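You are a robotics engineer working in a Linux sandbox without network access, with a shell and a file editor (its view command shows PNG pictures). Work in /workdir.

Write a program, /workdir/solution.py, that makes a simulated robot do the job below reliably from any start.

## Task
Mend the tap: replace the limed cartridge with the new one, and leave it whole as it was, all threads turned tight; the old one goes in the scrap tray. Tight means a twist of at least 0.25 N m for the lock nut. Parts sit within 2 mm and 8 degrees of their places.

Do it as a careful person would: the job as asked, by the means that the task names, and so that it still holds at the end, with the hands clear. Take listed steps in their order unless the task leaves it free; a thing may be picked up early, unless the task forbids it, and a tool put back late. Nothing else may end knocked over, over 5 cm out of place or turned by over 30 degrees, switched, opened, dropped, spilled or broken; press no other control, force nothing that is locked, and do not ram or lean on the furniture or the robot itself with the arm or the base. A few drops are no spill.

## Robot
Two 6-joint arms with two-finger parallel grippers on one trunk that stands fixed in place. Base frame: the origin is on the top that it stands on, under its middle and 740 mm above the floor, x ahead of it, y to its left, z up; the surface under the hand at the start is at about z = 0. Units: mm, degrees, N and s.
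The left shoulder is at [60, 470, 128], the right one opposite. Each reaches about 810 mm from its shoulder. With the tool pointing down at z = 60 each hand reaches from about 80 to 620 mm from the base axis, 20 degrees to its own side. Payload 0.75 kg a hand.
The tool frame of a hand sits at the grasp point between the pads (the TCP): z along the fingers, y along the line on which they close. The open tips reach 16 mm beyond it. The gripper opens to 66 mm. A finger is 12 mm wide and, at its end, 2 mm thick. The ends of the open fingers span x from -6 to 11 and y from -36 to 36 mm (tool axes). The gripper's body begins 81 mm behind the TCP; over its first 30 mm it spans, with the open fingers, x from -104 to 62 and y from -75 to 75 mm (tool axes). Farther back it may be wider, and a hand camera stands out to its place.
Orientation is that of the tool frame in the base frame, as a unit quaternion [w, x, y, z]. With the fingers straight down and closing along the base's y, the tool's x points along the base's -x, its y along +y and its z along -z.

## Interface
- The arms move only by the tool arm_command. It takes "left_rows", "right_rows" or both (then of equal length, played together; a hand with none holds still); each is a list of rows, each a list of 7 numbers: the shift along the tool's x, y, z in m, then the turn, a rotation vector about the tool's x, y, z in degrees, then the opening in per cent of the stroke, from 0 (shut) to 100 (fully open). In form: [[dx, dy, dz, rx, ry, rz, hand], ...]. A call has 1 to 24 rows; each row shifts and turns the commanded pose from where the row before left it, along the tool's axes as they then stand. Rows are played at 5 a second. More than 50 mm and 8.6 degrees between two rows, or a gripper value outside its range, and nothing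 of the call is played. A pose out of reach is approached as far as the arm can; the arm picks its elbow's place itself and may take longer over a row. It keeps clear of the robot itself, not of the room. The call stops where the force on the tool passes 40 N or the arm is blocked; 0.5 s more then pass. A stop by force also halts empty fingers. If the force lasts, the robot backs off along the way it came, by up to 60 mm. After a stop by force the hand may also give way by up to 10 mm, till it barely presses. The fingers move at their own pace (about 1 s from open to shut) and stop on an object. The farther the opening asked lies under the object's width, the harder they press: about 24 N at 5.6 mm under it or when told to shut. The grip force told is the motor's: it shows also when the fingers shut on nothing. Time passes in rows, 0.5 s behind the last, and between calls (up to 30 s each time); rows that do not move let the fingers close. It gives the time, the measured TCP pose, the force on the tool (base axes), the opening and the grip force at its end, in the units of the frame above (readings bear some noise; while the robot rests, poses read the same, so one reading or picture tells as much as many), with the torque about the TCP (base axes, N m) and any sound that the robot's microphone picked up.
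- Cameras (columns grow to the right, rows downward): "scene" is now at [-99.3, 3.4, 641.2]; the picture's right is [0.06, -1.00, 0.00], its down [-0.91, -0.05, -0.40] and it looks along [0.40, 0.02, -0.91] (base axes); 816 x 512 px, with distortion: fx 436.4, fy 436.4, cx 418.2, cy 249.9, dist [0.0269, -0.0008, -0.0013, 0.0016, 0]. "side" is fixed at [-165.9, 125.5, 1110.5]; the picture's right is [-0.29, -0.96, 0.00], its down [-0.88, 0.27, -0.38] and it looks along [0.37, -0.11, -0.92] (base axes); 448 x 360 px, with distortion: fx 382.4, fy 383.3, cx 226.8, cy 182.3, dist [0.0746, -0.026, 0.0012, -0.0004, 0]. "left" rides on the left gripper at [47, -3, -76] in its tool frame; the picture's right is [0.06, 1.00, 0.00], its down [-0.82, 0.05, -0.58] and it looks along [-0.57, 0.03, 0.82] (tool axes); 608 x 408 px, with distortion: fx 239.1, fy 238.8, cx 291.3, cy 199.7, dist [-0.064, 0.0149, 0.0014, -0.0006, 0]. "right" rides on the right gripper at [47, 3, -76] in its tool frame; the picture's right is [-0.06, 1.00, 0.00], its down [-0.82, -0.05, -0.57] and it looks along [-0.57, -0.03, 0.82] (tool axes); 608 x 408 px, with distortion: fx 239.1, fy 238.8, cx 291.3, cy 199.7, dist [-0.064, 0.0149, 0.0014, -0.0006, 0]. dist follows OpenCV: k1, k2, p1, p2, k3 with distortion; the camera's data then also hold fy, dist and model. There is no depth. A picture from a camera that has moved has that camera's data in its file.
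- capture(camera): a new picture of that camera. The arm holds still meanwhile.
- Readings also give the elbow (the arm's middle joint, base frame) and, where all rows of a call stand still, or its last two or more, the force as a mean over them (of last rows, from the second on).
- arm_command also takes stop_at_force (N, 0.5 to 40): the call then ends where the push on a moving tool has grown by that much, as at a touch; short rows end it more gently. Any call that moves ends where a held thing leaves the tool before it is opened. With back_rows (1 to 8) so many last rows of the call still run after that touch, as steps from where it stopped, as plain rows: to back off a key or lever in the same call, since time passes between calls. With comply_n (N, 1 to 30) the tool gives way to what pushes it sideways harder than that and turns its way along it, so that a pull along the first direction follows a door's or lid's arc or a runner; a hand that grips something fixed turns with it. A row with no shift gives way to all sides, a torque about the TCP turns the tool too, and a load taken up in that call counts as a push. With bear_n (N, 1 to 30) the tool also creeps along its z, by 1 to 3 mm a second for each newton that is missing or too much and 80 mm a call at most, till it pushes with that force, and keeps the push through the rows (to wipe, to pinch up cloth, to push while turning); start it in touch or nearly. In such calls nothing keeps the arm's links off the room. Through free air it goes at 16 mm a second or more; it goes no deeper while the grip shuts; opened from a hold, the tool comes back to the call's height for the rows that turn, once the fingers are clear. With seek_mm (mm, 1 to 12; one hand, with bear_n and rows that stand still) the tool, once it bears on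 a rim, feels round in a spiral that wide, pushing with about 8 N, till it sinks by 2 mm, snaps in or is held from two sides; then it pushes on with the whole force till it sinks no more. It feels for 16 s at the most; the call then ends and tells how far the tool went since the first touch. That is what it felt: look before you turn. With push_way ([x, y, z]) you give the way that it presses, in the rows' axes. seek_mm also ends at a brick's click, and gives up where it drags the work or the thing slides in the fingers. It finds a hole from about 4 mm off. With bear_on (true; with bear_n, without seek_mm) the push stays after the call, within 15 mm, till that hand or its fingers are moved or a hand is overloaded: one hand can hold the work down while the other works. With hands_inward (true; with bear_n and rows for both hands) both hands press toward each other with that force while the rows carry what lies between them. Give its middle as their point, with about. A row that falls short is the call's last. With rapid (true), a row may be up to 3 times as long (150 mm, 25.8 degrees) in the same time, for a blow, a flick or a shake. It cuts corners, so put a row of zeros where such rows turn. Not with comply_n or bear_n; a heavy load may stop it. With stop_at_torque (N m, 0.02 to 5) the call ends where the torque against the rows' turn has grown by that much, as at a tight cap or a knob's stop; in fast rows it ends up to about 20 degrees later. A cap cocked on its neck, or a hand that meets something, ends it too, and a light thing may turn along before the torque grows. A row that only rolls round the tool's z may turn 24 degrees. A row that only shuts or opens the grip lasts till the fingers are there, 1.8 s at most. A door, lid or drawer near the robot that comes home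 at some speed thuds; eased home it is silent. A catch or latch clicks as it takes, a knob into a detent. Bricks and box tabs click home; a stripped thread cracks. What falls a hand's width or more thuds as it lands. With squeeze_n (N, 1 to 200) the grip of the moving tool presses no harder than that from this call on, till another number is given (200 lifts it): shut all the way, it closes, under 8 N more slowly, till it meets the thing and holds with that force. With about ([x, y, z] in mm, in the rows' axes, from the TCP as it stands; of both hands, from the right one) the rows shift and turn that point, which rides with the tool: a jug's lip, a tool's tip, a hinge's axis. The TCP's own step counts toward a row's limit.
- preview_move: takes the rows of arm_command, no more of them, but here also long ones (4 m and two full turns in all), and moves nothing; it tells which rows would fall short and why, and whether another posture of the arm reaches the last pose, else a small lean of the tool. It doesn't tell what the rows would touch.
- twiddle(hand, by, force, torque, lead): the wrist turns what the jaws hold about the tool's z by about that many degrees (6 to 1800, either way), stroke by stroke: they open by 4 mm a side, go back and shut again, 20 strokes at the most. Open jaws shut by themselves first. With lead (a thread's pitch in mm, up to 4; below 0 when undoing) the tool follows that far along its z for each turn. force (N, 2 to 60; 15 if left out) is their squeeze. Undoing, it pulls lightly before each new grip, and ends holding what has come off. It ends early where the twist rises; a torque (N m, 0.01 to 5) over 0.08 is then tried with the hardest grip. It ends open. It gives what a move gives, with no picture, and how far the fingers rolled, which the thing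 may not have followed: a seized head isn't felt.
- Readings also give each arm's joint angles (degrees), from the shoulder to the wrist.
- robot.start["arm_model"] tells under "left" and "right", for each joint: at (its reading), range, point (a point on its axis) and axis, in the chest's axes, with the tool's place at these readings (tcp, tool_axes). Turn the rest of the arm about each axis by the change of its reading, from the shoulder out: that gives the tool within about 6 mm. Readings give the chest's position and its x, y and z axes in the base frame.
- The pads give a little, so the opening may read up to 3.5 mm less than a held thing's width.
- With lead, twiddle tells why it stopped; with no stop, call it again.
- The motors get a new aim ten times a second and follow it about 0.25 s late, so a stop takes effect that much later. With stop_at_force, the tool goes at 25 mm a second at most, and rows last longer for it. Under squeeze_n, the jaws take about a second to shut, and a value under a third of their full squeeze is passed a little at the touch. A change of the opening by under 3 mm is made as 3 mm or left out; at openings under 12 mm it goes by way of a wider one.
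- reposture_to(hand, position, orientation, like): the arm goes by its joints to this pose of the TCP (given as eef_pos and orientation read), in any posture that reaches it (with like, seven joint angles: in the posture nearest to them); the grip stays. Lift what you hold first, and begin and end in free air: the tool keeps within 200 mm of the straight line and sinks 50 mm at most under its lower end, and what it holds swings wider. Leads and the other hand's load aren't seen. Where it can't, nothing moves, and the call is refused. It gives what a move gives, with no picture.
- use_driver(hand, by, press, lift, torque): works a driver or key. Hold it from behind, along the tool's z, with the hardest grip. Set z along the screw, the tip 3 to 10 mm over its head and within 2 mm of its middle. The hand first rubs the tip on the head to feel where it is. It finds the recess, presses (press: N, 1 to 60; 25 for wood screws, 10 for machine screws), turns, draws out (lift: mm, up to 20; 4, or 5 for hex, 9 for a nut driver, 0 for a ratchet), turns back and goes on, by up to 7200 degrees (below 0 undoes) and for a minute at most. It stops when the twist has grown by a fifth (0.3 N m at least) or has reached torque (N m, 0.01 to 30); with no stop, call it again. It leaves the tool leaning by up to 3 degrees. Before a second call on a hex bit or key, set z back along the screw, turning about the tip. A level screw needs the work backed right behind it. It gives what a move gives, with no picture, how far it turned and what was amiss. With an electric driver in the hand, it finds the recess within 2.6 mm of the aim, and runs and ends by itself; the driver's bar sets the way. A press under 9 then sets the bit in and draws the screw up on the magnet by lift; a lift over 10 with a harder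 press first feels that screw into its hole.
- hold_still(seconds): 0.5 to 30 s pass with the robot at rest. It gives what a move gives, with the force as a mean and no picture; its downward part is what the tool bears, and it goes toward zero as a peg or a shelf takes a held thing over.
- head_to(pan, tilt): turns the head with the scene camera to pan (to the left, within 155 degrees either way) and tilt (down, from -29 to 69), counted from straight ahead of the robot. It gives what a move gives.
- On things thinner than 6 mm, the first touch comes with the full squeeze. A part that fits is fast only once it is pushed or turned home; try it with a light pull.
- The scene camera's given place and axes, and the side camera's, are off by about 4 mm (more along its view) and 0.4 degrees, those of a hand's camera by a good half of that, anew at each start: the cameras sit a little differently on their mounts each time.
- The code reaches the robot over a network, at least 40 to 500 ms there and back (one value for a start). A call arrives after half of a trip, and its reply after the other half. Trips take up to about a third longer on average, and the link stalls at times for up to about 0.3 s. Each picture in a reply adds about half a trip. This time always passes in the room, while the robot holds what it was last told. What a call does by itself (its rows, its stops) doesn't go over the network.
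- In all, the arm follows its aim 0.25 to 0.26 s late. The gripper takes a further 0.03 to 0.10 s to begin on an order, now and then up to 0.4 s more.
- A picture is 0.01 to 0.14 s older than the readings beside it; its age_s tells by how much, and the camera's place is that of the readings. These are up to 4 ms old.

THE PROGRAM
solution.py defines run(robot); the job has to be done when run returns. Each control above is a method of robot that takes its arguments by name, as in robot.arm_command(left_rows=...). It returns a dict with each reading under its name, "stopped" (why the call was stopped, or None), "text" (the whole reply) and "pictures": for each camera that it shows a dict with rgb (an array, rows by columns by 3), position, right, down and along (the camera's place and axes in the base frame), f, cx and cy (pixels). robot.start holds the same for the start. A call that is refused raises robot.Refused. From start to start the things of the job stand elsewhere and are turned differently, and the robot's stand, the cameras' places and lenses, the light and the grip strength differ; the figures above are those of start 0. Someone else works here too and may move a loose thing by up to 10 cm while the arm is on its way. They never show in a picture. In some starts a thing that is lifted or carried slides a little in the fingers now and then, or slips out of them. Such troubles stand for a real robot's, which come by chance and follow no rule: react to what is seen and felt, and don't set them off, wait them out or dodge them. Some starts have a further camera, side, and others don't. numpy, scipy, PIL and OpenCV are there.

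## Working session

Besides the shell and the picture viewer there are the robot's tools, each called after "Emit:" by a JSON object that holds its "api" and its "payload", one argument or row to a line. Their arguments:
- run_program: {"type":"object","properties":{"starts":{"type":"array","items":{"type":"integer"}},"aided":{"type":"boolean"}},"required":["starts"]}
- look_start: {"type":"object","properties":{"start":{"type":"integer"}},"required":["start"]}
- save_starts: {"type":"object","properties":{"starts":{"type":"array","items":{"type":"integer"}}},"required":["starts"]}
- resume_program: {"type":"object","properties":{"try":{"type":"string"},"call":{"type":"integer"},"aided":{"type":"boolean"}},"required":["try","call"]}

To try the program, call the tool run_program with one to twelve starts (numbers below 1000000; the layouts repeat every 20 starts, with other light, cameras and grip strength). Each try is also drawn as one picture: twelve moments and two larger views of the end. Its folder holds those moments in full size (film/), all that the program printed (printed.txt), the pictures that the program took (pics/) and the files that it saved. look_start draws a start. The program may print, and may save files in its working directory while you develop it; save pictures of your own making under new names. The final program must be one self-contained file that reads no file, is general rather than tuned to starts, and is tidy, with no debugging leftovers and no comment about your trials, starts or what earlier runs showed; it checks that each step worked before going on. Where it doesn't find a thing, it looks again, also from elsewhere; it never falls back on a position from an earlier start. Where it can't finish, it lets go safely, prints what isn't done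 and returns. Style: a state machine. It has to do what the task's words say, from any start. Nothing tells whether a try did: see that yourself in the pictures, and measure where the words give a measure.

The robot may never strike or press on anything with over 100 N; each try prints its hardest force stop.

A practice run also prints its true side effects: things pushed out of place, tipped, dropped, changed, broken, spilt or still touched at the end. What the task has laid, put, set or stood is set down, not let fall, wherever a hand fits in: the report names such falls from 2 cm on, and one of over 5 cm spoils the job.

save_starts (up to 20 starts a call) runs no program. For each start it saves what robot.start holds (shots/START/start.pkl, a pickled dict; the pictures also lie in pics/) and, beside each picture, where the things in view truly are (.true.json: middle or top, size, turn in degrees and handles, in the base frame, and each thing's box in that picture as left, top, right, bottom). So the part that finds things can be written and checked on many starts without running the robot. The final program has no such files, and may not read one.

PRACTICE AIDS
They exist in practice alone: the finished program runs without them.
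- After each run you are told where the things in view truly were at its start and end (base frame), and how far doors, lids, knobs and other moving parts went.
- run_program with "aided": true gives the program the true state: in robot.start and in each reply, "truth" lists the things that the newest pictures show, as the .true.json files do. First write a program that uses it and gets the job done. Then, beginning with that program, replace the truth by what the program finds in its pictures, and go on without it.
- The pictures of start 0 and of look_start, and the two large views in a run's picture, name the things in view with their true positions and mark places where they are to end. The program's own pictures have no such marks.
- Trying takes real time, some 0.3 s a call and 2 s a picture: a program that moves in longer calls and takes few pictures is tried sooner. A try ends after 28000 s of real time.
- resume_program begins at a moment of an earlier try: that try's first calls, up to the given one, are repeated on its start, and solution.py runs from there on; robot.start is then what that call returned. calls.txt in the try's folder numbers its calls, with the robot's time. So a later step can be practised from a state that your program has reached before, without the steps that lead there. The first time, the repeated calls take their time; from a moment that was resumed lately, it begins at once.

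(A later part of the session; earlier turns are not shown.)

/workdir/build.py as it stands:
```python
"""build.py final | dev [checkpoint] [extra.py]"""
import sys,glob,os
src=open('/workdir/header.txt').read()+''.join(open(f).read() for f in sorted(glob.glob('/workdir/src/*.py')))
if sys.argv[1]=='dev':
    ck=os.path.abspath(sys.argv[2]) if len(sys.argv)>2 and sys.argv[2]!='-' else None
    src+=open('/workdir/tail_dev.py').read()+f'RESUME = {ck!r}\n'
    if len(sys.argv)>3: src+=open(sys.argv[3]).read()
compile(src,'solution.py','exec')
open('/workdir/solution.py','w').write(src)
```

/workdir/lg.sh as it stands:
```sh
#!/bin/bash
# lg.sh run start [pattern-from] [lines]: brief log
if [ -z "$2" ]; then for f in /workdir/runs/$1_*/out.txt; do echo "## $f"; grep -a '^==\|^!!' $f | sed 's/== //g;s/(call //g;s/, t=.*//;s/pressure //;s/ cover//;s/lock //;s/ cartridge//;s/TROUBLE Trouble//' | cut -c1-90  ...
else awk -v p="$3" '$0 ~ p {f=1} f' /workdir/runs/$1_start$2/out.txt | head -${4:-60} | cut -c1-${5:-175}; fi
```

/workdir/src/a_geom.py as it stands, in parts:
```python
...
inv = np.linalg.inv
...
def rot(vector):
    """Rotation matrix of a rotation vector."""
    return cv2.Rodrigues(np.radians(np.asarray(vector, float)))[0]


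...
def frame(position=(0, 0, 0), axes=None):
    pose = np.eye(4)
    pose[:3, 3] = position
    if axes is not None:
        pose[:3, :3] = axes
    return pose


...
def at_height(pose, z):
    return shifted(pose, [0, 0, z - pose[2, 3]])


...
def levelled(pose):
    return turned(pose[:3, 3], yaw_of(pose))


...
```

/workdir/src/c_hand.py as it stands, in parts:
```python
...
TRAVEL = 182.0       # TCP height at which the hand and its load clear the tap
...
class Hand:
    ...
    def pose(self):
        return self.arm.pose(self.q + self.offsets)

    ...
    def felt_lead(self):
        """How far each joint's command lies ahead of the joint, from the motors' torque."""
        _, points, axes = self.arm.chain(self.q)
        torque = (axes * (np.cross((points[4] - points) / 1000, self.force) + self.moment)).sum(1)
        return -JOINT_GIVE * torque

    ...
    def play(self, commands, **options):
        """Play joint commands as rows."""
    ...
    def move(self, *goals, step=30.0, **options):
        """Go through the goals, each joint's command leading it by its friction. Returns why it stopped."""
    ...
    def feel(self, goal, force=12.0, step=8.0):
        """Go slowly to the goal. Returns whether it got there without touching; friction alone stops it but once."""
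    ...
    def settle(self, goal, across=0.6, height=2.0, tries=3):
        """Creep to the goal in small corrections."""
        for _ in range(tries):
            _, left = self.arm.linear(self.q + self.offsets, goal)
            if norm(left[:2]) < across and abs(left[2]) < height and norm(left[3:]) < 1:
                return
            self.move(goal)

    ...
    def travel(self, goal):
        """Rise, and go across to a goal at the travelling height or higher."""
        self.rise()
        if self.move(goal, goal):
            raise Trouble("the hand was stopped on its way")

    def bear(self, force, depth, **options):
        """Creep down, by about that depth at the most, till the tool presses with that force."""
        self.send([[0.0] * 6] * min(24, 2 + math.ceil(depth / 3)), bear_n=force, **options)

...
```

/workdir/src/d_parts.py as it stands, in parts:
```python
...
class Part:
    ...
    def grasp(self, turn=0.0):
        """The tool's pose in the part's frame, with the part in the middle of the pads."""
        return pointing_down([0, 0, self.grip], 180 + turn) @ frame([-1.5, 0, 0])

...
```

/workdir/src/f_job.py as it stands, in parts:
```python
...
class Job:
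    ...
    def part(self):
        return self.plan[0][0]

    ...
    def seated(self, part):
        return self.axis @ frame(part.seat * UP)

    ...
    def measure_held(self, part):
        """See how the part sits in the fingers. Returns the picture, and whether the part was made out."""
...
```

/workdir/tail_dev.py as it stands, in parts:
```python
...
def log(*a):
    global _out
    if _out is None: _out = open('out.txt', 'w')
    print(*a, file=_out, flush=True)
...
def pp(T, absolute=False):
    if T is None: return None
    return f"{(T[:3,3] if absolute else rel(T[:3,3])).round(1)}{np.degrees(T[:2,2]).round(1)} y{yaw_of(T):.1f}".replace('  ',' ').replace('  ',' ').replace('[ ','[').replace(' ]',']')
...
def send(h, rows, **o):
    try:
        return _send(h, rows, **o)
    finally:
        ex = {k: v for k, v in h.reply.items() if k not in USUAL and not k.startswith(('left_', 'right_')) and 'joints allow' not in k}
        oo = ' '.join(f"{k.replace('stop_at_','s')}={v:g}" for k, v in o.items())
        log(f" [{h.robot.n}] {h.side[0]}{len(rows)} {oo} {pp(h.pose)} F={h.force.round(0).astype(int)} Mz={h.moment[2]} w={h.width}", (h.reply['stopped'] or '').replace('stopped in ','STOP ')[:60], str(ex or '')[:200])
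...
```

```bash
cd /workdir && ./lg.sh 034 13 '^ .25[0-9]' 11 150; ./lg.sh 034 9 '== pull lock nut .call 302' 95 130 | grep -v ' l[0-9]*  \['
```

```text
 [250] l1 opening=0 [0.5 -0.2 102.1][-0.1 0.1] y100.3 F=[-1  2  0] Mz=0.0 w=46.5  
 [251] l23 bear_n=2 storque=0.25 [0.2 -1.7 102.3][-0. -0.2] y80.5 F=[ 2 -1  1] Mz=-0.51 w=46.8 STOP row 3 (left hand): the torque grew by the amount a
 [252] l1  [0.1 -1.5 102.2][-0.1 -0.2] y80.0 F=[-2  1 -1] Mz=0.42 w=46.5  
 [253] l1  [0.5 -0.8 101.9][-0.2 -0.2] y77.4 F=[-1  1  0] Mz=0.55 w=46.5  
 [254] l1  [0.5 -0.8 101.9][-0.2 -0.2] y77.3 F=[ 1 -1  1] Mz=-0.12 w=46.5  
 [255] l1 opening=65 [0.5 -0.8 101.9][-0.2 -0.2] y77.4 F=[1 0 0] Mz=-0.06 w=64.5  
 [256] l6  [0.9 -1.4 146.8][-0.6 0.2] y77.5 F=[ 1  0 -3] Mz=-0.04 w=64.5  
 [257] l24  [-0.3 0.3 149.9][0.1 0.1] y-65.8 F=[ 4 -6  1] Mz=0.05 w=64.5  
 [258] l20  [-1.1 0.8 152.][0.3 -0.2] y-179.5 F=[ 4 -4  1] Mz=0.07 w=64.5  
  [259] LOOK lock nut=[ 2.3 -1.3 93. ]/-45.0
      sight_round lock nut: [0.6 -0.1 78.8][0.1 -0.2] y0.5 (0.68, 0.67, True)
== pull lock nut (call 302, t=674)
 [303] l1 opening=65 [0.6 1.1 105.3][-0.2 0.2] y86.3 F=[0 1 0] Mz=-0.05 w=64.6  
 [307] l1 opening=0 [-1.9 0.3 105.4][-0.3 -0.1] y179.7 F=[0 1 1] Mz=0.01 w=46.7  
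 [308] l4 sforce=16 [-1.4 0. 119.7][-0.5 0.3] y179.7 F=[ 0  0 -4] Mz=-0.02 w=46.7  
== fit lock nut (call 309, t=693)
  [311] LOOK lock nut=[  2.5   2.1 176. ]/9.0
      sight_round lock nut: [2.8 0. 22.2][-0. 0.2] y180.0 (0.75, 0.87, True)
 [312] l9 sforce=9 [-2.9 0.2 140.5][-0.3 0.4] y-179.9 F=[1 0 1] Mz=0.0 w=46.7  
 [313] l2 sforce=9 [-2.5 -0.4 129.6][-0.1 0.2] y179.8 F=[ 0 -1  2] Mz=-0.03 w=46.7  
 [314] l2 sforce=9 [-2.6 0.7 120.5][0. 0.] y-179.7 F=[ 0 -1  2] Mz=-0.07 w=46.7  
 [315] l1 sforce=9 [-2.5 1.4 116.][-0.1 0.1] y-179.8 F=[ 0 -2  1] Mz=0.08 w=46.7  
 [319] l8 bear_n=2 [-3.7 0. 112.1][-0. -0.6] y-180.0 F=[ 1 -1  6] Mz=0.02 w=46.7  
 [320] l1 opening=61 [-2.9 0.2 110.9][0.4 -0.6] y-179.9 F=[ 1 -3  1] Mz=-0.02 w=60.6  
== inspect lock nut (call 320, t=708)
  [323] LOOK lock nut=[  0.5   2.1 103. ]/9.0
      sight_round lock nut: [-2.4 0.1 86.2][-4.1 -1.9] y0.1 (0.63, 0.55, True)
 [324] l1 opening=65 [1.7 0.8 151.7][-0. -0.3] y-179.5 F=[-3  3 -1] Mz=0.05 w=64.8  
 [326] l4 sforce=12 [0.4 0.2 119.1][-0.2 -0.1] y-179.8 F=[ 0 -1  2] Mz=-0.02 w=64.8  
 [328] l1 opening=51 [0.2 -1. 113.5][0.1 -0.] y-179.8 F=[ 1 -1  1] Mz=0.07 w=50.7  
 [330] l1 opening=65 [-2.1 -0. 112.8][-0. 0.2] y179.6 F=[-1  3 -1] Mz=-0.04 w=64.8  
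 [331] l1 opening=65 [-2. -0.2 112.9][0. 0.2] y179.6 F=[-1  2  0] Mz=-0.01 w=64.8  
 [333] l1 opening=51 [-0.2 -0.4 114.5][-0.2 0.1] y-89.6 F=[-3  2 -1] Mz=-0.08 w=50.9  
 [335] l1 opening=65 [1.2 1. 114.1][-0. -0.1] y-90.2 F=[-3  4 -2] Mz=0.01 w=64.8  
  [338] LOOK lock nut=[  0.5   3.1 103. ]/9.0
      sight_round lock nut: [-2.1 0.5 85.6][-5.2 -3.] y0.2 (0.64, 0.72, True)
 [339] l1 opening=65 [2.2 -1.4 153.7][0.3 -0.6] y179.8 F=[ 0 -1 -2] Mz=0.07 w=64.8  
 [341] l5 sforce=12 [-0.8 1.3 117.6][-0.1 0.1] y179.6 F=[0 0 2] Mz=0.05 w=64.8  
 [343] l1 opening=51 [-0.3 1.3 111.][0.1 0.3] y-179.9 F=[ 2 -2  2] Mz=-0.06 w=50.7  
 [345] l1 opening=65 [-1.1 0.3 112.4][-0.2 0.4] y-179.7 F=[-1  2 -1] Mz=-0.06 w=64.8  
 [346] l1 opening=65 [-0.9 0. 112.6][-0.2 0.3] y-179.8 F=[0 2 0] Mz=-0.05 w=64.8  
 [350] l1 opening=51 [-0.5 0.4 114.8][-0.2 0.1] y-90.0 F=[ 1 -5  0] Mz=0.04 w=50.7  
 [352] l1 opening=65 [1.5 0.3 113.2][0. -0.1] y-90.1 F=[-2  3  0] Mz=0.09 w=64.8  
  [355] LOOK lock nut=[  0.5   3.1 103. ]/9.0
      sight_round lock nut: [-1.4 0.3 86.][-5.9 -1.6] y0.1 (0.65, 0.72, True)
 [356] l1 opening=65 [1.3 0.2 152.3][0.3 -0.1] y179.5 F=[ 3 -3 -1] Mz=0.05 w=64.8  
 [358] l5 sforce=12 [-0.2 -0.6 119.4][-0.2 0.2] y-179.5 F=[0 0 2] Mz=-0.04 w=64.8  
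 [360] l1 opening=51 [0.2 -0. 112.6][0.2 0.] y-179.8 F=[1 0 1] Mz=0.04 w=50.7  
 [362] l1 opening=65 [-0.7 -0.4 112.2][-0.3 -0.] y-179.9 F=[-3  4 -1] Mz=-0.01 w=64.8  
 [363] l1 opening=65 [-0.6 -0.7 112.3][-0.3 -0.] y-179.9 F=[-3  4 -2] Mz=0.02 w=64.8  
 [365] l1 opening=51 [-0.5 -0.5 114.8][0. 0.1] y-90.4 F=[ 0 -1 -3] Mz=0.0 w=50.7  
 [367] l1 opening=65 [0.5 -0.6 113.4][0. 0.1] y-89.9 F=[-1  1  0] Mz=0.03 w=64.8  
  [370] LOOK lock nut=[  0.5   3.1 103. ]/10.0
      sight_round lock nut: [-1.1 -0.1 86.3][-6.5 -0.9] y0.1 (0.64, 0.67, True)
!! TROUBLE Trouble the lock nut is not down in its place
== recover lock nut (call 370, t=799)
 [371] l1 opening=78.8 [0.9 -0.4 151.][0.3 -0.3] y179.9 F=[ 2 -4  1] Mz=0.06 w=64.8  
== pull lock nut (call 372, t=803)
 [373] l1 opening=65 [0.9 -0.9 182.6][0.3 -0.1] y179.6 F=[ 0  0 -2] Mz=-0.05 w=64.8  
 [375] l5 sforce=12 [-1. -0.1 119.1][-0.3 0.1] y-179.8 F=[1 0 3] Mz=0.05 w=64.8  
 [377] l1 opening=0 [-3.2 -0.3 112.6][0.1 -0.] y-180.0 F=[ 1 -3  1] Mz=0.0 w=46.7  
 [378] l2 sforce=16 [-4.6 1.8 117.5][-0.1 0.1] y-180.0 F=[-1  0 -4] Mz=0.07 w=46.7  
== fit lock nut (call 379, t=814)
  [381] LOOK lock nut=[  1.5   2.1 168. ]/11.0
      sight_round lock nut: [4.1 -0.2 24.3][-8.1 1.2] y179.9 (0.74, 0.89, True)
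 [382] l7 sforce=9 [0.8 0.3 145.1][-7.8 -1.2] y180.0 F=[ 0 -2  1] Mz=0.05 w=46.7  
 [383] l3 sforce=9 [-1.8 -0. 133.3][-8.1 -1.] y179.9 F=[ 1 -1  1] Mz=0.02 w=46.7  
 [384] l2 sforce=9 [-0.3 0.3 124.6][-8.4 -0.9] y179.9 F=[0 0 1] Mz=0.05 w=46.7  
```

```bash
cd /workdir && cat > x2.py <<'EOF'
def EXTRA(job):
    h=job.hand; part=job.nut; rng=np.random.default_rng(1)
    job.look_round=lambda: None
    h.travel(at_height(job.seated(part)@part.grasp(),TRAVEL)); job.measure_held(part)
    def st(tag): log('###',tag,pp(h.pose@part.held),h.force.round(0))
    for k in range(12):
        off=rng.uniform(-1.3,1.3,2); kind=k%2
        tilt=rot([-5,0,0]) if kind else np.eye(3)
        def aim(z): return job.axis@frame([off[0],off[1]+1.3*kind,z],tilt)@inv(part.held)
        h.move(aim(112),step=8); h.move(aim(102),step=5); h.move(aim(96),step=5); h.settle(aim(93+kind),across=0.7,tries=2)
        st(f'--- {k} kind {kind} off {off}')
        h.bear(2,9); st('touch')
        if kind:
            about=[float(v) for v in part.held[:3,3]]
            s=np.sign((h.pose[:3,:3].T@job.axis[:3,1])[1])
            h.send([[0,-s*0.002,0,0,0,0]]*5,bear_n=2); st('slid')
            r=h.pose[:3,:3].T@job.axis[:3,:3]@np.array([5.,0,0])/6
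            h.send([[0,0,0,*r]]*6+[[0]*6]*2,bear_n=2,about=about); st('righted')
            h.send([[0,s*0.002,0,0,0,0]]*3+[[0]*6]*3,bear_n=2); st('eased')
        else:
            base=h.q+h.lead; cmds=[]
            for i in range(1,25):
                rad=1.3*i/24*(1 if i<23 else .3); a=i*2*np.pi/7
                cmds.append(base+np.array([0,0,0,rad*np.cos(a),rad*np.sin(a),0]))
            h.play(cmds,bear_n=2); h.lead=h.felt_lead(); st('spiral')
            h.bear(2,6); st('after')
        h.feel(at_height(levelled(h.pose)@frame(axes=np.diag([-1.,1,-1])),142),step=5)
        job.measure_held(part)
EOF
python3 build.py dev runs/034_start9/ck_211.pkl x2.py
```

```text
(no output)
```

Emit:
{"api": "resume_program", "payload": {
  "try": "034_start9",
  "call": 211,
  "aided": true
}}

```text
start 9: the program crashed; ended at 511 s after 18 calls; force stops 0; side effects: mx nut is still touched; picture: runs/035_start9/film.png
truly, at the start (base frame, mm): cartridge middle [340.0, 116.0, 40.0], turned 75.0 degrees; dome cover middle [238.0, 170.0, 95.0], turned -90.0 degrees; tap lever middle [204.0, 170.0, 132.0], turned -90.0 degrees; scrap tray top [231.0, -19.0, 4.0], turned -109.0 degrees; toilet roll middle [418.0, -450.0, 49.0], turned -11.0 degrees; leaflet middle [529.0, 116.0, 133.0], turned -87.0 degrees
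truly, at the end (base frame, mm): cartridge middle [238.0, 170.0, 93.0], turned -86.0 degrees; pressure ring middle [237.0, 170.0, 100.0], turned -102.0 degrees; dome cover middle [358.0, 420.0, 19.0], turned -90.0 degrees; tap lever middle [292.0, 314.0, 17.0], turned -90.0 degrees; lock nut middle [238.0, 170.0, 101.0], turned -32.0 degrees; limed cartridge middle [233.0, -17.0, 44.0], turned -89.0 degrees; scrap tray top [231.0, -19.0, 4.0], turned -109.0 degrees; scrap tray middle [231.0, -19.0, 15.0], turned -109.0 degrees; leaflet middle [529.0, 116.0, 133.0], turned -87.0 degrees; toilet roll middle [418.0, -450.0, 49.0], turned -11.0 degrees; airer arm middle [498.0, -170.0, 6.0], turned 6.0 degrees
Traceback (most recent call last):
  File "solution.py", line 1559, in run
    EXTRA(JOB)
    ~~~~~^^^^^
  File "solution.py", line 1582, in EXTRA
    h.send([[0,0,0,*r]]*6+[[0]*6]*2,bear_n=2,about=about); st('righted')
    ~~~~~~^^^^^^^^^^^^^^^^^^^^^^^^^^^^^^^^^^^^^^^^^^^^^^^
  File "solution.py", line 1495, in send
    oo = ' '.join(f"{k.replace('stop_at_','s')}={v:g}" for k, v in o.items())
  File "solution.py", line 1495, in <genexpr>
    oo = ' '.join(f"{k.replace('stop_at_','s')}={v:g}" for k, v in o.items())
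                                                ^^^^^
TypeError: unsupported format string passed to list.__format__
```

```bash
cd /workdir; grep -a '###\|sight_round\|STOP' runs/035_start9/out.txt | cut -c1-130
```

```text
      sight_round lock nut: [2.9 0. 22.1][0.3 0.1] y-180.0 (0.77, 0.85, True)
### --- 0 kind 0 off [0.03 1.17] [-0.2 2. 92.3][0. -0.3] y0.1 [-3.  5. -2.]
### touch [1.5 -1.1 91.][-0.2 0.2] y0.2 [-0.  1.  1.]
### spiral [1.6 -0.7 90.2][-0.2 0.] y0.2 [ 0. -1. -1.]
### after [2.3 -1.3 89.9][-0.4 0.2] y0.1 [ 0. -1.  9.]
      sight_round lock nut: [2.4 -0. 22.4][1.1 0.6] y-180.0 (0.76, 0.8, True)
### --- 1 kind 1 off [-0.93  1.17] [-0.8 1.9 94.5][0.2 4.9] y0.3 [ 3. -6. -1.]
### touch [0. 1.7 92.2][-0.2 5.3] y0.2 [ 2. -3.  0.]
### slid [0.4 -0.1 88.7][-0.1 4.8] y0.4 [-4.  9.  4.]
```

```bash
cd /workdir && ls && wc -l src/*.py && cat header.txt && cat src/a_geom.py
```

```text
__pycache__
build.py
cams.pkl
dev.py
dev_old.py
fingers.pkl
header.txt
lg.sh
lib0.py
meas.pkl
meas2.pkl
mont.py
pics
plot.py
runs
shots
solution.py
src
src_old
start0
sv.py
t1.py
t10.py
t11.py
t12.py
t13.py
t14.py
t15.py
t16.py
t17.py
t18.py
t19.py
t2.py
t3.py
t4.py
t5.py
t6.py
t7.py
t8.py
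t9.py
tail_dev.py
v
vis.py
x1.py
x2.py
  136 src/a_geom.py
  173 src/b_view.py
  236 src/c_hand.py
  199 src/d_parts.py
  147 src/e_table.py
  570 src/f_job.py
 1461 total
"""Mend the tap: take it apart, scrap the limed cartridge, put the new one in and build the tap up again."""
import itertools
import math
from dataclasses import dataclass

import cv2
import numpy as np
from scipy.ndimage import gaussian_filter1d, map_coordinates
from scipy.optimize import least_squares
from scipy.spatial.transform import Rotation

# ---------------------------------------------------------------- geometry (mm, degrees)

UP = np.array([0.0, 0.0, 1.0])
inv = np.linalg.inv
norm = np.linalg.norm


def rot(vector):
    """Rotation matrix of a rotation vector."""
    return cv2.Rodrigues(np.radians(np.asarray(vector, float)))[0]


def rotvec(matrix):
    return Rotation.from_matrix(matrix).as_rotvec(degrees=True)


def frame(position=(0, 0, 0), axes=None):
    pose = np.eye(4)
    pose[:3, 3] = position
    if axes is not None:
        pose[:3, :3] = axes
    return pose


def nudge(six):
    """The pose of a shift and a rotation vector."""
    return frame(six[:3], rot(six[3:6]))


def apply(pose, points):
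    return np.asarray(points, float) @ pose[:3, :3].T + pose[:3, 3]


def squared_up(matrix):
    u, _, v = np.linalg.svd(matrix)
    return u @ v


def wrap(angle):
    return (angle + 180.0) % 360.0 - 180.0


def heading(vector):
    return math.degrees(math.atan2(vector[1], vector[0]))


def unit(angle):
    return np.array([math.cos(math.radians(angle)), math.sin(math.radians(angle)), 0.0])


def pointing_down(position, yaw, lean=0.0):
    """Tool pose with the fingers down; at yaw 0 the hand camera is on the robot's side."""
    return frame(position, rot([0, 0, yaw]) @ np.diag([-1.0, 1.0, -1.0]) @ rot([0, lean, 0]))


def yaw_of(pose):
    return wrap(heading(pose[:3, 1]) - 90.0)


def shifted(pose, by):
    return frame(by) @ pose


def at_height(pose, z):
    return shifted(pose, [0, 0, z - pose[2, 3]])


def turned(position, yaw):
    return frame(position, rot([0, 0, yaw]))


def levelled(pose):
    return turned(pose[:3, 3], yaw_of(pose))


def tilt_of(pose):
    return math.degrees(math.acos(min(1.0, abs(pose[2, 2]))))


def circle(radius, z, count=48):
    angle = np.linspace(0, 2 * np.pi, count, endpoint=False)
    return np.c_[radius * np.cos(angle), radius * np.sin(angle), np.full(count, float(z))]


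class Kinematics:
    """The six joints of one arm, from the robot's arm model."""

    def __init__(self, model, chest):
        self.used = [i for i, axis in enumerate(model["axis"]) if any(axis)]
        self.at = np.array(model["at"])[self.used]
        self.limits = np.array(model["range"])[self.used]
        self.points = np.array(model["point"])[self.used] + chest
        axes = np.array(model["axis"])[self.used]
        self.axes = axes / norm(axes, axis=1)[:, None]
        self.tool = frame(np.array(model["tcp"]) + chest, squared_up(np.array(model["tool_axes"]).T))
        self.shoulder = self.points[1]

    def chain(self, q):
        """The tool's pose, and each joint's place and axis."""
        pose, points, axes = np.eye(4), [], []
        for point, axis, angle in zip(self.points, self.axes, q - self.at):
            points.append(apply(pose, point))
            axes.append(pose[:3, :3] @ axis)
            turn = rot(axis * angle)
            pose = pose @ frame(point - turn @ point, turn)
        return pose @ self.tool, np.array(points), np.array(axes)

    def pose(self, q):
        return self.chain(q)[0]

    def linear(self, q, goal):
        """The Jacobian at q and what is left to the goal."""
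        pose, points, axes = self.chain(q)
        jacobian = np.vstack([np.radians(np.cross(axes, pose[:3, 3] - points)).T, axes.T])
        return jacobian, np.r_[goal[:3, 3] - pose[:3, 3], rotvec(goal[:3, :3] @ pose[:3, :3].T)]

    def solve(self, goal, q):
        """Joint angles near q that reach the goal, or None."""
        for _ in range(40):
            jacobian, left = self.linear(q, goal)
            if norm(left) < 0.005:
                inside = np.all(q > self.limits[:, 0] + 1) and np.all(q < self.limits[:, 1] - 1)
                return q if inside else None
            step = np.linalg.solve(jacobian.T @ jacobian + 1e-4 * np.eye(6), jacobian.T @ left)
            q = q + step * min(1.0, 20.0 / np.abs(step).max())
        return None
```

```bash
cd /workdir && cat src/b_*.py
```

```text
# ---------------------------------------------------------------- pictures


class View:
    """A picture with its lens and the camera's pose."""

    def __init__(self, picture, pose=None):
        self.lens = np.array([[picture["f"], 0, picture["cx"]],
                              [0, picture.get("fy", picture["f"]), picture["cy"]], [0, 0, 1.0]])
        self.dist = np.asarray(picture.get("dist", np.zeros(5)), float)
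        told = squared_up(np.c_[picture["right"], picture["down"], picture["along"]])
        self.pose = frame(picture["position"], told) if pose is None else pose
        rgb = np.asarray(picture["rgb"], np.float32)
        self.height, self.width = rgb.shape[:2]
        self.rgb = rgb / self._cast(rgb)
        self.red, self.green, self.blue = (np.ascontiguousarray(self.rgb[..., i]) for i in range(3))
        self.grey = self.rgb.mean(2)
        self.blueness = (self.blue - self.red) / (self.blue + self.red + 20)
        self.vividness = (self.blue - self.green) / (self.blue + self.green + 20) * (self.blueness > 0.25)
        self.redness = (self.red - np.maximum(self.green, self.blue)) / (self.red + self.green + 20)
        self.free = np.ones(self.grey.shape, np.uint8)
        self._slopes = {}

    @staticmethod
    def _cast(rgb):
        """The colour of the grey table, scaled to a mean of one."""
        pixels = rgb[::4, ::4].reshape(-1, 3)
        level = pixels.mean(1, keepdims=True)
        tints = (pixels / (level + 1))[(level[:, 0] > 45) & (level[:, 0] < 235)]
        cast = np.ones(3, np.float32)
        for width in (0.3, 0.15, 0.08):
            near = tints[np.abs(tints - cast).max(1) < width]
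            if len(near) > 200:
                cast = np.median(near, 0)
        return cast / cast.mean()

    def slopes(self, sigma):
        """The colours' gradients along columns and rows, on a scale where shadows weigh like light."""
        if sigma not in self._slopes:
            soft = blurred(np.sqrt(self.rgb + 4), sigma)
            self._slopes[sigma] = cv2.Sobel(soft, -1, 1, 0, scale=1 / 8), cv2.Sobel(soft, -1, 0, 1, scale=1 / 8)
        return self._slopes[sigma]

    def project(self, points, pose=None):
        pose = self.pose if pose is None else pose
        local = (np.asarray(points, float) - pose[:3, 3]) @ pose[:3, :3]
        depth = np.maximum(local[..., 2], 1.0)
        x, y = np.clip(local[..., 0] / depth, -3, 3), np.clip(local[..., 1] / depth, -3, 3)
        k1, k2, p1, p2, k3 = self.dist
        r = x * x + y * y
        scale = 1 + r * (k1 + r * (k2 + r * k3))
        u = x * scale + 2 * p1 * x * y + p2 * (r + 2 * x * x)
        v = y * scale + p1 * (r + 2 * y * y) + 2 * p2 * x * y
        return np.stack([self.lens[0, 0] * u + self.lens[0, 2], self.lens[1, 1] * v + self.lens[1, 2]], -1)

    def on_level(self, pixels, z, pose):
        """Where the pixels' rays meet the level z."""
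        flat = cv2.undistortPointsIter(np.asarray(pixels, float).reshape(-1, 1, 2), self.lens, self.dist,
                                       None, None, (3, 30, 1e-8))[:, 0]
        rays, eye = np.c_[flat, np.ones(len(flat))] @ pose[:3, :3].T, pose[:3, 3]
        return eye + rays * ((z - eye[2]) / np.minimum(rays[:, 2], -1e-3))[:, None]

    def inside(self, pixels, margin=4):
        u, v = pixels[..., 0], pixels[..., 1]
        return (u > margin) & (v > margin) & (u < self.width - 1 - margin) & (v < self.height - 1 - margin)

    def shows(self, pixels):
        """Which pixels are in the picture and not behind a finger."""
        return self.inside(pixels, 1) & (sample(self.free, pixels) > 0)


def sample(image, pixels):
    return map_coordinates(image, [pixels[..., 1], pixels[..., 0]], order=1, mode="nearest")


def blurred(image, sigma):
    return cv2.GaussianBlur(np.asarray(image, np.float32), (0, 0), sigma)


def across_outline(view, camera, points, tangents):
    """The pixels of outline points and the directions across the outline."""
    pixels = view.project(points, camera)
    along = view.project(points + tangents, camera) - pixels
    return pixels, np.stack([along[..., 1], -along[..., 0]], -1) / (norm(along, axis=-1)[..., None] + 1e-9)


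def edge_errors(view, camera, edges):
    points, pixels, across = edges
    return ((view.project(points, camera) - pixels) * across).sum(1)


def finger_edges(view, mount, reach):
    """Look across the open fingers' expected outline for the step from black: (points, pixels, normals)."""
    points, tangents = [], []
    for side in (-1, 1):
        for corner, way, steps, sense in (((-1.65, 33 * side, 16), (-0.167, 0, -1), range(3, 58, 3), -side),
                                          ((8.69, 33.78 * side, 16), (0.254, 0.241 * side, -1), range(3, 36, 2), side),
                                          ((0, 33 * side, 16.36), (1, 0, 0), range(6), side)):
            points += [corner + np.multiply(way, step) for step in steps]
            tangents += [np.multiply(way, sense)] * len(steps)
    points = np.array(points)
    start, across = across_outline(view, mount, points, np.array(tangents))
    steps = np.arange(-reach - 3, reach + 1.01, 0.25)
    grey = sample(view.grey, start[:, None] + steps[None, :, None] * across[:, None])
    rise = gaussian_filter1d(grey, 3, axis=1, order=1)[:, 8:]
    peaks = (rise[:, 1:-1] > rise[:, :-2]) & (rise[:, 1:-1] >= rise[:, 2:]) & (rise[:, 1:-1] > 1)
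    k = (peaks * rise[:, 1:-1] / (np.maximum.accumulate(grey, 1)[:, 1:-9] + 10)).argmax(1)
    good = peaks.any(1)
    return points[good], (start + steps[k + 9, None] * across)[good], across[good]


PLATE_HALF = (50.0, 65.0)
PLATE_TOP = 5.0


def plate_outline(eye, count=30):
    """Points on the plate's outline as seen from the eye, with outward normals (tap's frame)."""
    points, normals = [], []
    for axis, side in ((0, 1), (0, -1), (1, 1), (1, -1)):
        edge, normal = np.zeros((count, 3)), np.zeros((count, 3))
        edge[:, axis] = side * PLATE_HALF[axis]
        edge[:, 1 - axis] = np.linspace(-1, 1, count) * (PLATE_HALF[1 - axis] - 4)
        edge[:, 2] = 0.0 if side * eye[axis] > PLATE_HALF[axis] else PLATE_TOP
        normal[:, axis] = side
        points.append(edge)
        normals.append(normal)
    return np.vstack(points), np.vstack(normals)


def plate_edges(view, camera, reach):
    """Look across the expected outline for the step from blue to table: (points, pixels, normals)."""
    points, normals = plate_outline(camera[:3, 3])
    start = view.project(points, camera)
    along = view.project(points + np.cross(normals, UP), camera) - start
    across = np.c_[along[:, 1], -along[:, 0]] / (norm(along, axis=1)[:, None] + 1e-9)
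    across *= np.sign(((view.project(points + normals, camera) - start) * across).sum(1))[:, None]
    steps = np.arange(-reach - 4, reach + 4.01, 0.25)
    line = start[:, None] + steps[None, :, None] * across[:, None]
    rise = gaussian_filter1d(np.sqrt(sample(view.red, line) + 10), 3, axis=1, order=1)
    blue = gaussian_filter1d(sample(view.blueness, line), 2, axis=1)
    score = rise * (np.roll(blue, 10, 1) > 0.15) * (np.roll(blue, -10, 1) < 0.1)
    score[:, :16] = score[:, -16:] = 0
    row, k = np.arange(len(start)), score.argmax(1).clip(16, len(steps) - 17)
    before, peak, after = rise[row, k - 1], rise[row, k], rise[row, k + 1]
    offset = steps[k] + 0.25 * (before - after) / (2 * (before - 2 * peak + after) - 1e-9)
    pixels = start + offset[:, None] * across
    good = (score[row, k] > 0.04) & (peak >= before) & (peak >= after) & view.inside(pixels)
    return points[good], pixels[good], across[good]


def track_plate(view, camera, search):
    """The plate's edges, found within `search` pixels of where the camera (tap's frame) expects them."""
    points, normals = plate_outline(camera[:3, 3])
    blue = blurred(view.blueness > 0.15, 1.5)
    inner, outer = view.project(points - 4 * normals, camera), view.project(points + 4 * normals, camera)
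    span = np.arange(-search, search + 1, 2.0)
    shifts = np.stack(np.meshgrid(span, span), -1).reshape(-1, 1, 2)
    best = shifts[(sample(blue, inner + shifts) - sample(blue, outer + shifts)).sum(1).argmax(), 0]
    centre = view.project([0.0, 0.0, 0.0], camera)
    camera = shifted(camera, -view.on_level(centre + best, 0.0, camera)[0])
    change = np.zeros(6)
    for reach in (8, 4, 2):
        edges = plate_edges(view, nudge(change) @ camera, reach)
        if len(edges[0]) < 15:
            return None
        change = least_squares(lambda x: np.r_[edge_errors(view, nudge(x) @ camera, edges), x[:3] / 10, x[3:] / 3],
                               change, loss="cauchy", f_scale=0.5).x
    camera = nudge(change) @ camera
    good = np.abs(edge_errors(view, camera, edges)) < 0.8
    return (tuple(part[good] for part in edges), camera) if good.sum() >= 25 else None
```

```bash
cd /workdir && cat src/c_hand.py
```

```text
# ---------------------------------------------------------------- one arm

STROKE = 66.0
TIPS = 16.0          # how far the fingers reach beyond the TCP
TRAVEL = 182.0       # TCP height at which the hand and its load clear the tap
FRICTION_PLAY = np.array([0.32, 0.50, 0.40, 0.06, 0.06, 0.28])   # command lead that a joint needs to move
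JOINT_GIVE = np.array([0.72, 0.72, 0.72, 1.4, 1.4, 4.0])        # degrees for each N m
CAMERA_MOUNT = {"left": nudge([47.0, -2.7, -75.65, -28.1, -26.48, 83.59]),
                "right": nudge([47.0, 2.75, -75.1, -26.93, -28.55, 90.2])}
MOUNT_PLAY = np.array([1.2, 1.2, 2.5, 0.25, 0.25, 0.25])


class Trouble(Exception):
    """A step that did not work."""


def finger_points(opening):
    """Corners of the two tapering fingers at several heights (tool frame)."""
    return np.array([[[x, side * y, TIPS - up] for up in range(0, 98, 12)
                      for x in (-5 - 0.13 * up, 10 + 0.32 * up) for y in (opening / 2, opening / 2 + 3 + 0.42 * up)]
                     for side in (-1, 1)])


def hand_points(opening):
    """Points round the fingers, the camera and the gripper's body (tool frame)."""
    body = [[x, y, -81.0] for x in np.linspace(-104, 72, 8) for y in np.linspace(-75, 75, 7)]
    camera = [[x, y, -62.0] for x in (40, 72) for y in (-22, 22)]
    return np.vstack([*finger_points(opening), body, camera])


class Hand:
    """An arm that is told true poses: it makes up for joint offsets and friction."""

    def __init__(self, robot, side):
        self.robot, self.side = robot, side
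        self.arm = Kinematics(robot.start["arm_model"][side], np.array(robot.start["chest position"]))
        self.offsets = np.zeros(6)
        self.mount = CAMERA_MOUNT[side]
        self.fingers = None   # a picture of the open fingers, and their edges in it
        self.doubt = 12.0     # how far the height of what its camera sees may be off
        self.load = None
        self.read(robot.start)
        self.lead = np.zeros(6)
        self.opening = min(STROKE, self.width + 0.5)

    def read(self, reply):
        def value(name):
            return np.array(reply[f"{self.side}_{name}"], float)

        self.reply = reply
        w, x, y, z = value("orientation")
        told = frame(value("eef_pos"), Rotation.from_quat([x, y, z, w]).as_matrix())
        angles = value("joint angles")[self.arm.used]
        jacobian, left = self.arm.linear(angles, told)
        weight = np.array([8.0, 8, 8, 20, 20, 20])
        self.q = angles + np.linalg.lstsq(np.vstack([jacobian * weight[:, None], 25 * np.eye(6)]),
                                          np.r_[left * weight, np.zeros(6)], rcond=None)[0]
        self.force, self.moment = value("force"), value("moment")
        self.width = float(value("gripper_width"))

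    @property
    def pose(self):
        return self.arm.pose(self.q + self.offsets)

    @property
    def position(self):
        return self.pose[:3, 3]

    def felt_lead(self):
        """How far each joint's command lies ahead of the joint, from the motors' torque."""
        _, points, axes = self.arm.chain(self.q)
        torque = (axes * (np.cross((points[4] - points) / 1000, self.force) + self.moment)).sum(1)
        return -JOINT_GIVE * torque

    def reckon(self, lead):
        """Trust a reckoned lead, within the friction's play, unless the torque shows a push."""
        felt = self.felt_lead()
        self.lead = np.where(np.abs(felt) > FRICTION_PLAY + 0.6, felt, np.clip(lead, -FRICTION_PLAY, FRICTION_PLAY))

    def look(self):
        view = View(self.robot.capture(camera=self.side)["pictures"][self.side], self.pose @ self.mount)
        view.q = self.q
        for finger in finger_points(self.width - 2):
            corners = view.project(finger[finger[:, 2] > -60], self.mount)
            cv2.fillConvexPoly(view.free, cv2.convexHull(corners.astype(np.int32)), 0)
        return view

    def mount_errors(self, change):
        """How badly a change of the camera's mount fits the fingers' edges and the mount's play."""
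        view, edges = self.fingers
        return np.r_[edge_errors(view, CAMERA_MOUNT[self.side] @ nudge(change), edges), 0.5 * change / MOUNT_PLAY]

    def find_mount(self):
        """Find out how the camera sits on the hand, from where it sees the open fingers."""
        self.grip(STROKE)
        view, change = self.look(), np.zeros(6)
        for reach in (14, 6, 2.5):
            self.fingers = view, finger_edges(view, CAMERA_MOUNT[self.side] @ nudge(change), reach)
            change = least_squares(self.mount_errors, change, loss="cauchy", f_scale=reach / 4).x
        self.mount = CAMERA_MOUNT[self.side] @ nudge(change)

    def joints_for(self, goal):
        """Joint readings for a true pose, with the wrist's roll in its range; None if out of reach."""
        q = self.q + self.offsets
        swing = wrap(heading(goal[:3, 3] - self.arm.shoulder) - heading(self.position - self.arm.shoulder))
        turn = wrap(yaw_of(goal) - yaw_of(self.pose))
        q[0] += swing * np.sign(self.arm.axes[0, 2])
        q[5] = wrap(q[5] + (turn - swing) * np.sign(self.arm.axes[5, 2]))
        q = self.arm.solve(goal, q)
        return None if q is None or q[2] < 14 else q - self.offsets

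    def reaches(self, goal):
        """Whether the hand gets to the goal, and can come down to it, without leaning."""
        return all(self.joints_for(shifted(goal, z * UP)) is not None for z in (0, 45))

    def joints_leaning(self, goal):
        """Joint readings for the goal, with the tool leaning outwards by as little as it takes to get there."""
        axis = np.cross(unit(heading(goal[:3, 3] - self.arm.shoulder)), UP)
        for lean in range(0, 31, 2):
            q = self.joints_for(frame(goal[:3, 3], rot(lean * axis) @ goal[:3, :3]))
            if q is not None:
                return q
        return None

    def path(self, goals, step):
        """Joint readings along straight lines through the goals."""
        q, pose, path = self.q, self.pose, []
        for goal in goals:
            end = self.joints_leaning(goal)
            if end is None:
                raise Trouble("a place is out of reach")
            shift = goal[:3, 3] - pose[:3, 3]
            count = max(1, math.ceil(norm(shift) / step), math.ceil(np.abs(end - q).max() / 6.0))
            for i in range(1, count + 1):
                between = q + (end - q) * i / count
                axes = self.arm.pose(between + self.offsets)[:3, :3]
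                straight = self.arm.solve(frame(pose[:3, 3] + shift * i / count, axes), between + self.offsets)
                path.append(between if straight is None else straight - self.offsets)
            q, pose = end, goal
        return path

    def send(self, rows, opening=None, **options):
        """Play rows, and then move the fingers if an opening is given. Returns why it stopped, if it did."""
        rows = [[*map(float, row), float(100 * self.opening / STROKE)] for row in rows]
        if opening is not None:
            self.opening = float(min(STROKE, opening))
            rows += [[0.0] * 6 + [100 * self.opening / STROKE]] * 2
        self.read(self.robot.arm_command(**{f"{self.side}_rows": rows}, **options))
        self.lead = self.felt_lead()
        if self.load is not None and self.width < 3:
            raise Trouble(f"the {self.load.name} slipped out of the fingers")
        return self.reply["stopped"] or next((name for name in self.reply if "out of reach" in name), None)

    def play(self, commands, **options):
        """Play joint commands as rows."""
        aim, rows, reached = self.q + self.lead, [], []
        for command in commands:
            for parts in itertools.count(1):
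                stations = [aim + (command - aim) * i / parts for i in range(parts + 1)]
                steps = [inv(self.arm.pose(a)) @ self.arm.pose(b) for a, b in zip(stations, stations[1:])]
                if all(norm(s[:3, 3]) < 49 and norm(rotvec(s[:3, :3])) < 8.5 for s in steps):
                    break
            rows += [[*(s[:3, 3] / 1000), *rotvec(s[:3, :3])] for s in steps]
            reached += stations[1:]
            aim = command
        for first in range(0, len(rows), 24):
            stopped = self.send(rows[first:first + 24], **options)
            if stopped:
                return stopped
        self.lead = aim - self.q
        return None

    def move(self, *goals, step=30.0, **options):
        """Go through the goals, each joint's command leading it by its friction. Returns why it stopped."""
        start, mark, way = self.q, self.q.copy(), np.zeros(6)
        lead, commands = np.clip(self.lead, -FRICTION_PLAY, FRICTION_PLAY), []
        for q in self.path(goals, step):
            moves = np.abs(q - mark) > 0.04
            way[moves], mark[moves] = np.sign(q - mark)[moves], q[moves]
            commands.append(q + np.where(way == 0, lead, way * FRICTION_PLAY))
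        stopped = self.play(commands, **options)
        if not stopped:
            followed = (self.q - start) * way > 0.03
            self.reckon(self.lead + 0.6 * followed * (way * FRICTION_PLAY - self.lead))
        return stopped

    def feel(self, goal, force=12.0, step=8.0):
        """Go slowly to the goal. Returns whether it got there without touching; friction alone stops it but once."""
        for attempt in range(4):
            before = self.position
            if not self.move(goal, step=step, stop_at_force=force):
                return True
            if attempt and norm(self.position - before) < 5:
                break
        return False

    def settle(self, goal, across=0.6, height=2.0, tries=3):
        """Creep to the goal in small corrections."""
        for _ in range(tries):
            _, left = self.arm.linear(self.q + self.offsets, goal)
            if norm(left[:2]) < across and abs(left[2]) < height and norm(left[3:]) < 1:
                return
            self.move(goal)

    def rise(self, z=TRAVEL):
        """Go straight up to that height."""
        goal = at_height(self.pose, z)
        if z - self.position[2] > 8 and self.move(shifted(self.pose, 6 * UP), goal, step=10):
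            raise Trouble("the hand is held down")

    def travel(self, goal):
        """Rise, and go across to a goal at the travelling height or higher."""
        self.rise()
        if self.move(goal, goal):
            raise Trouble("the hand was stopped on its way")

    def bear(self, force, depth, **options):
        """Creep down, by about that depth at the most, till the tool presses with that force."""
        self.send([[0.0] * 6] * min(24, 2 + math.ceil(depth / 3)), bear_n=force, **options)

    def roll(self, by, rate, **options):
        """Turn the wrist, clockwise as seen from above. Returns why it stopped, if it did."""
        count = math.ceil(abs(by) / rate)
        for first in range(0, count, 24):
            stopped = self.send([[0, 0, 0, 0, 0, by / count]] * min(24, count - first), **options)
            if stopped:
                return stopped
        return None

    def grip(self, opening):
        """Move the fingers. Before they shut, the command's lead is taken back, so that the arm does not creep on."""
        command = self.q if opening == 0 else self.q + self.lead
        self.play([command], opening=opening)
        self.reckon(command - self.q)
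```

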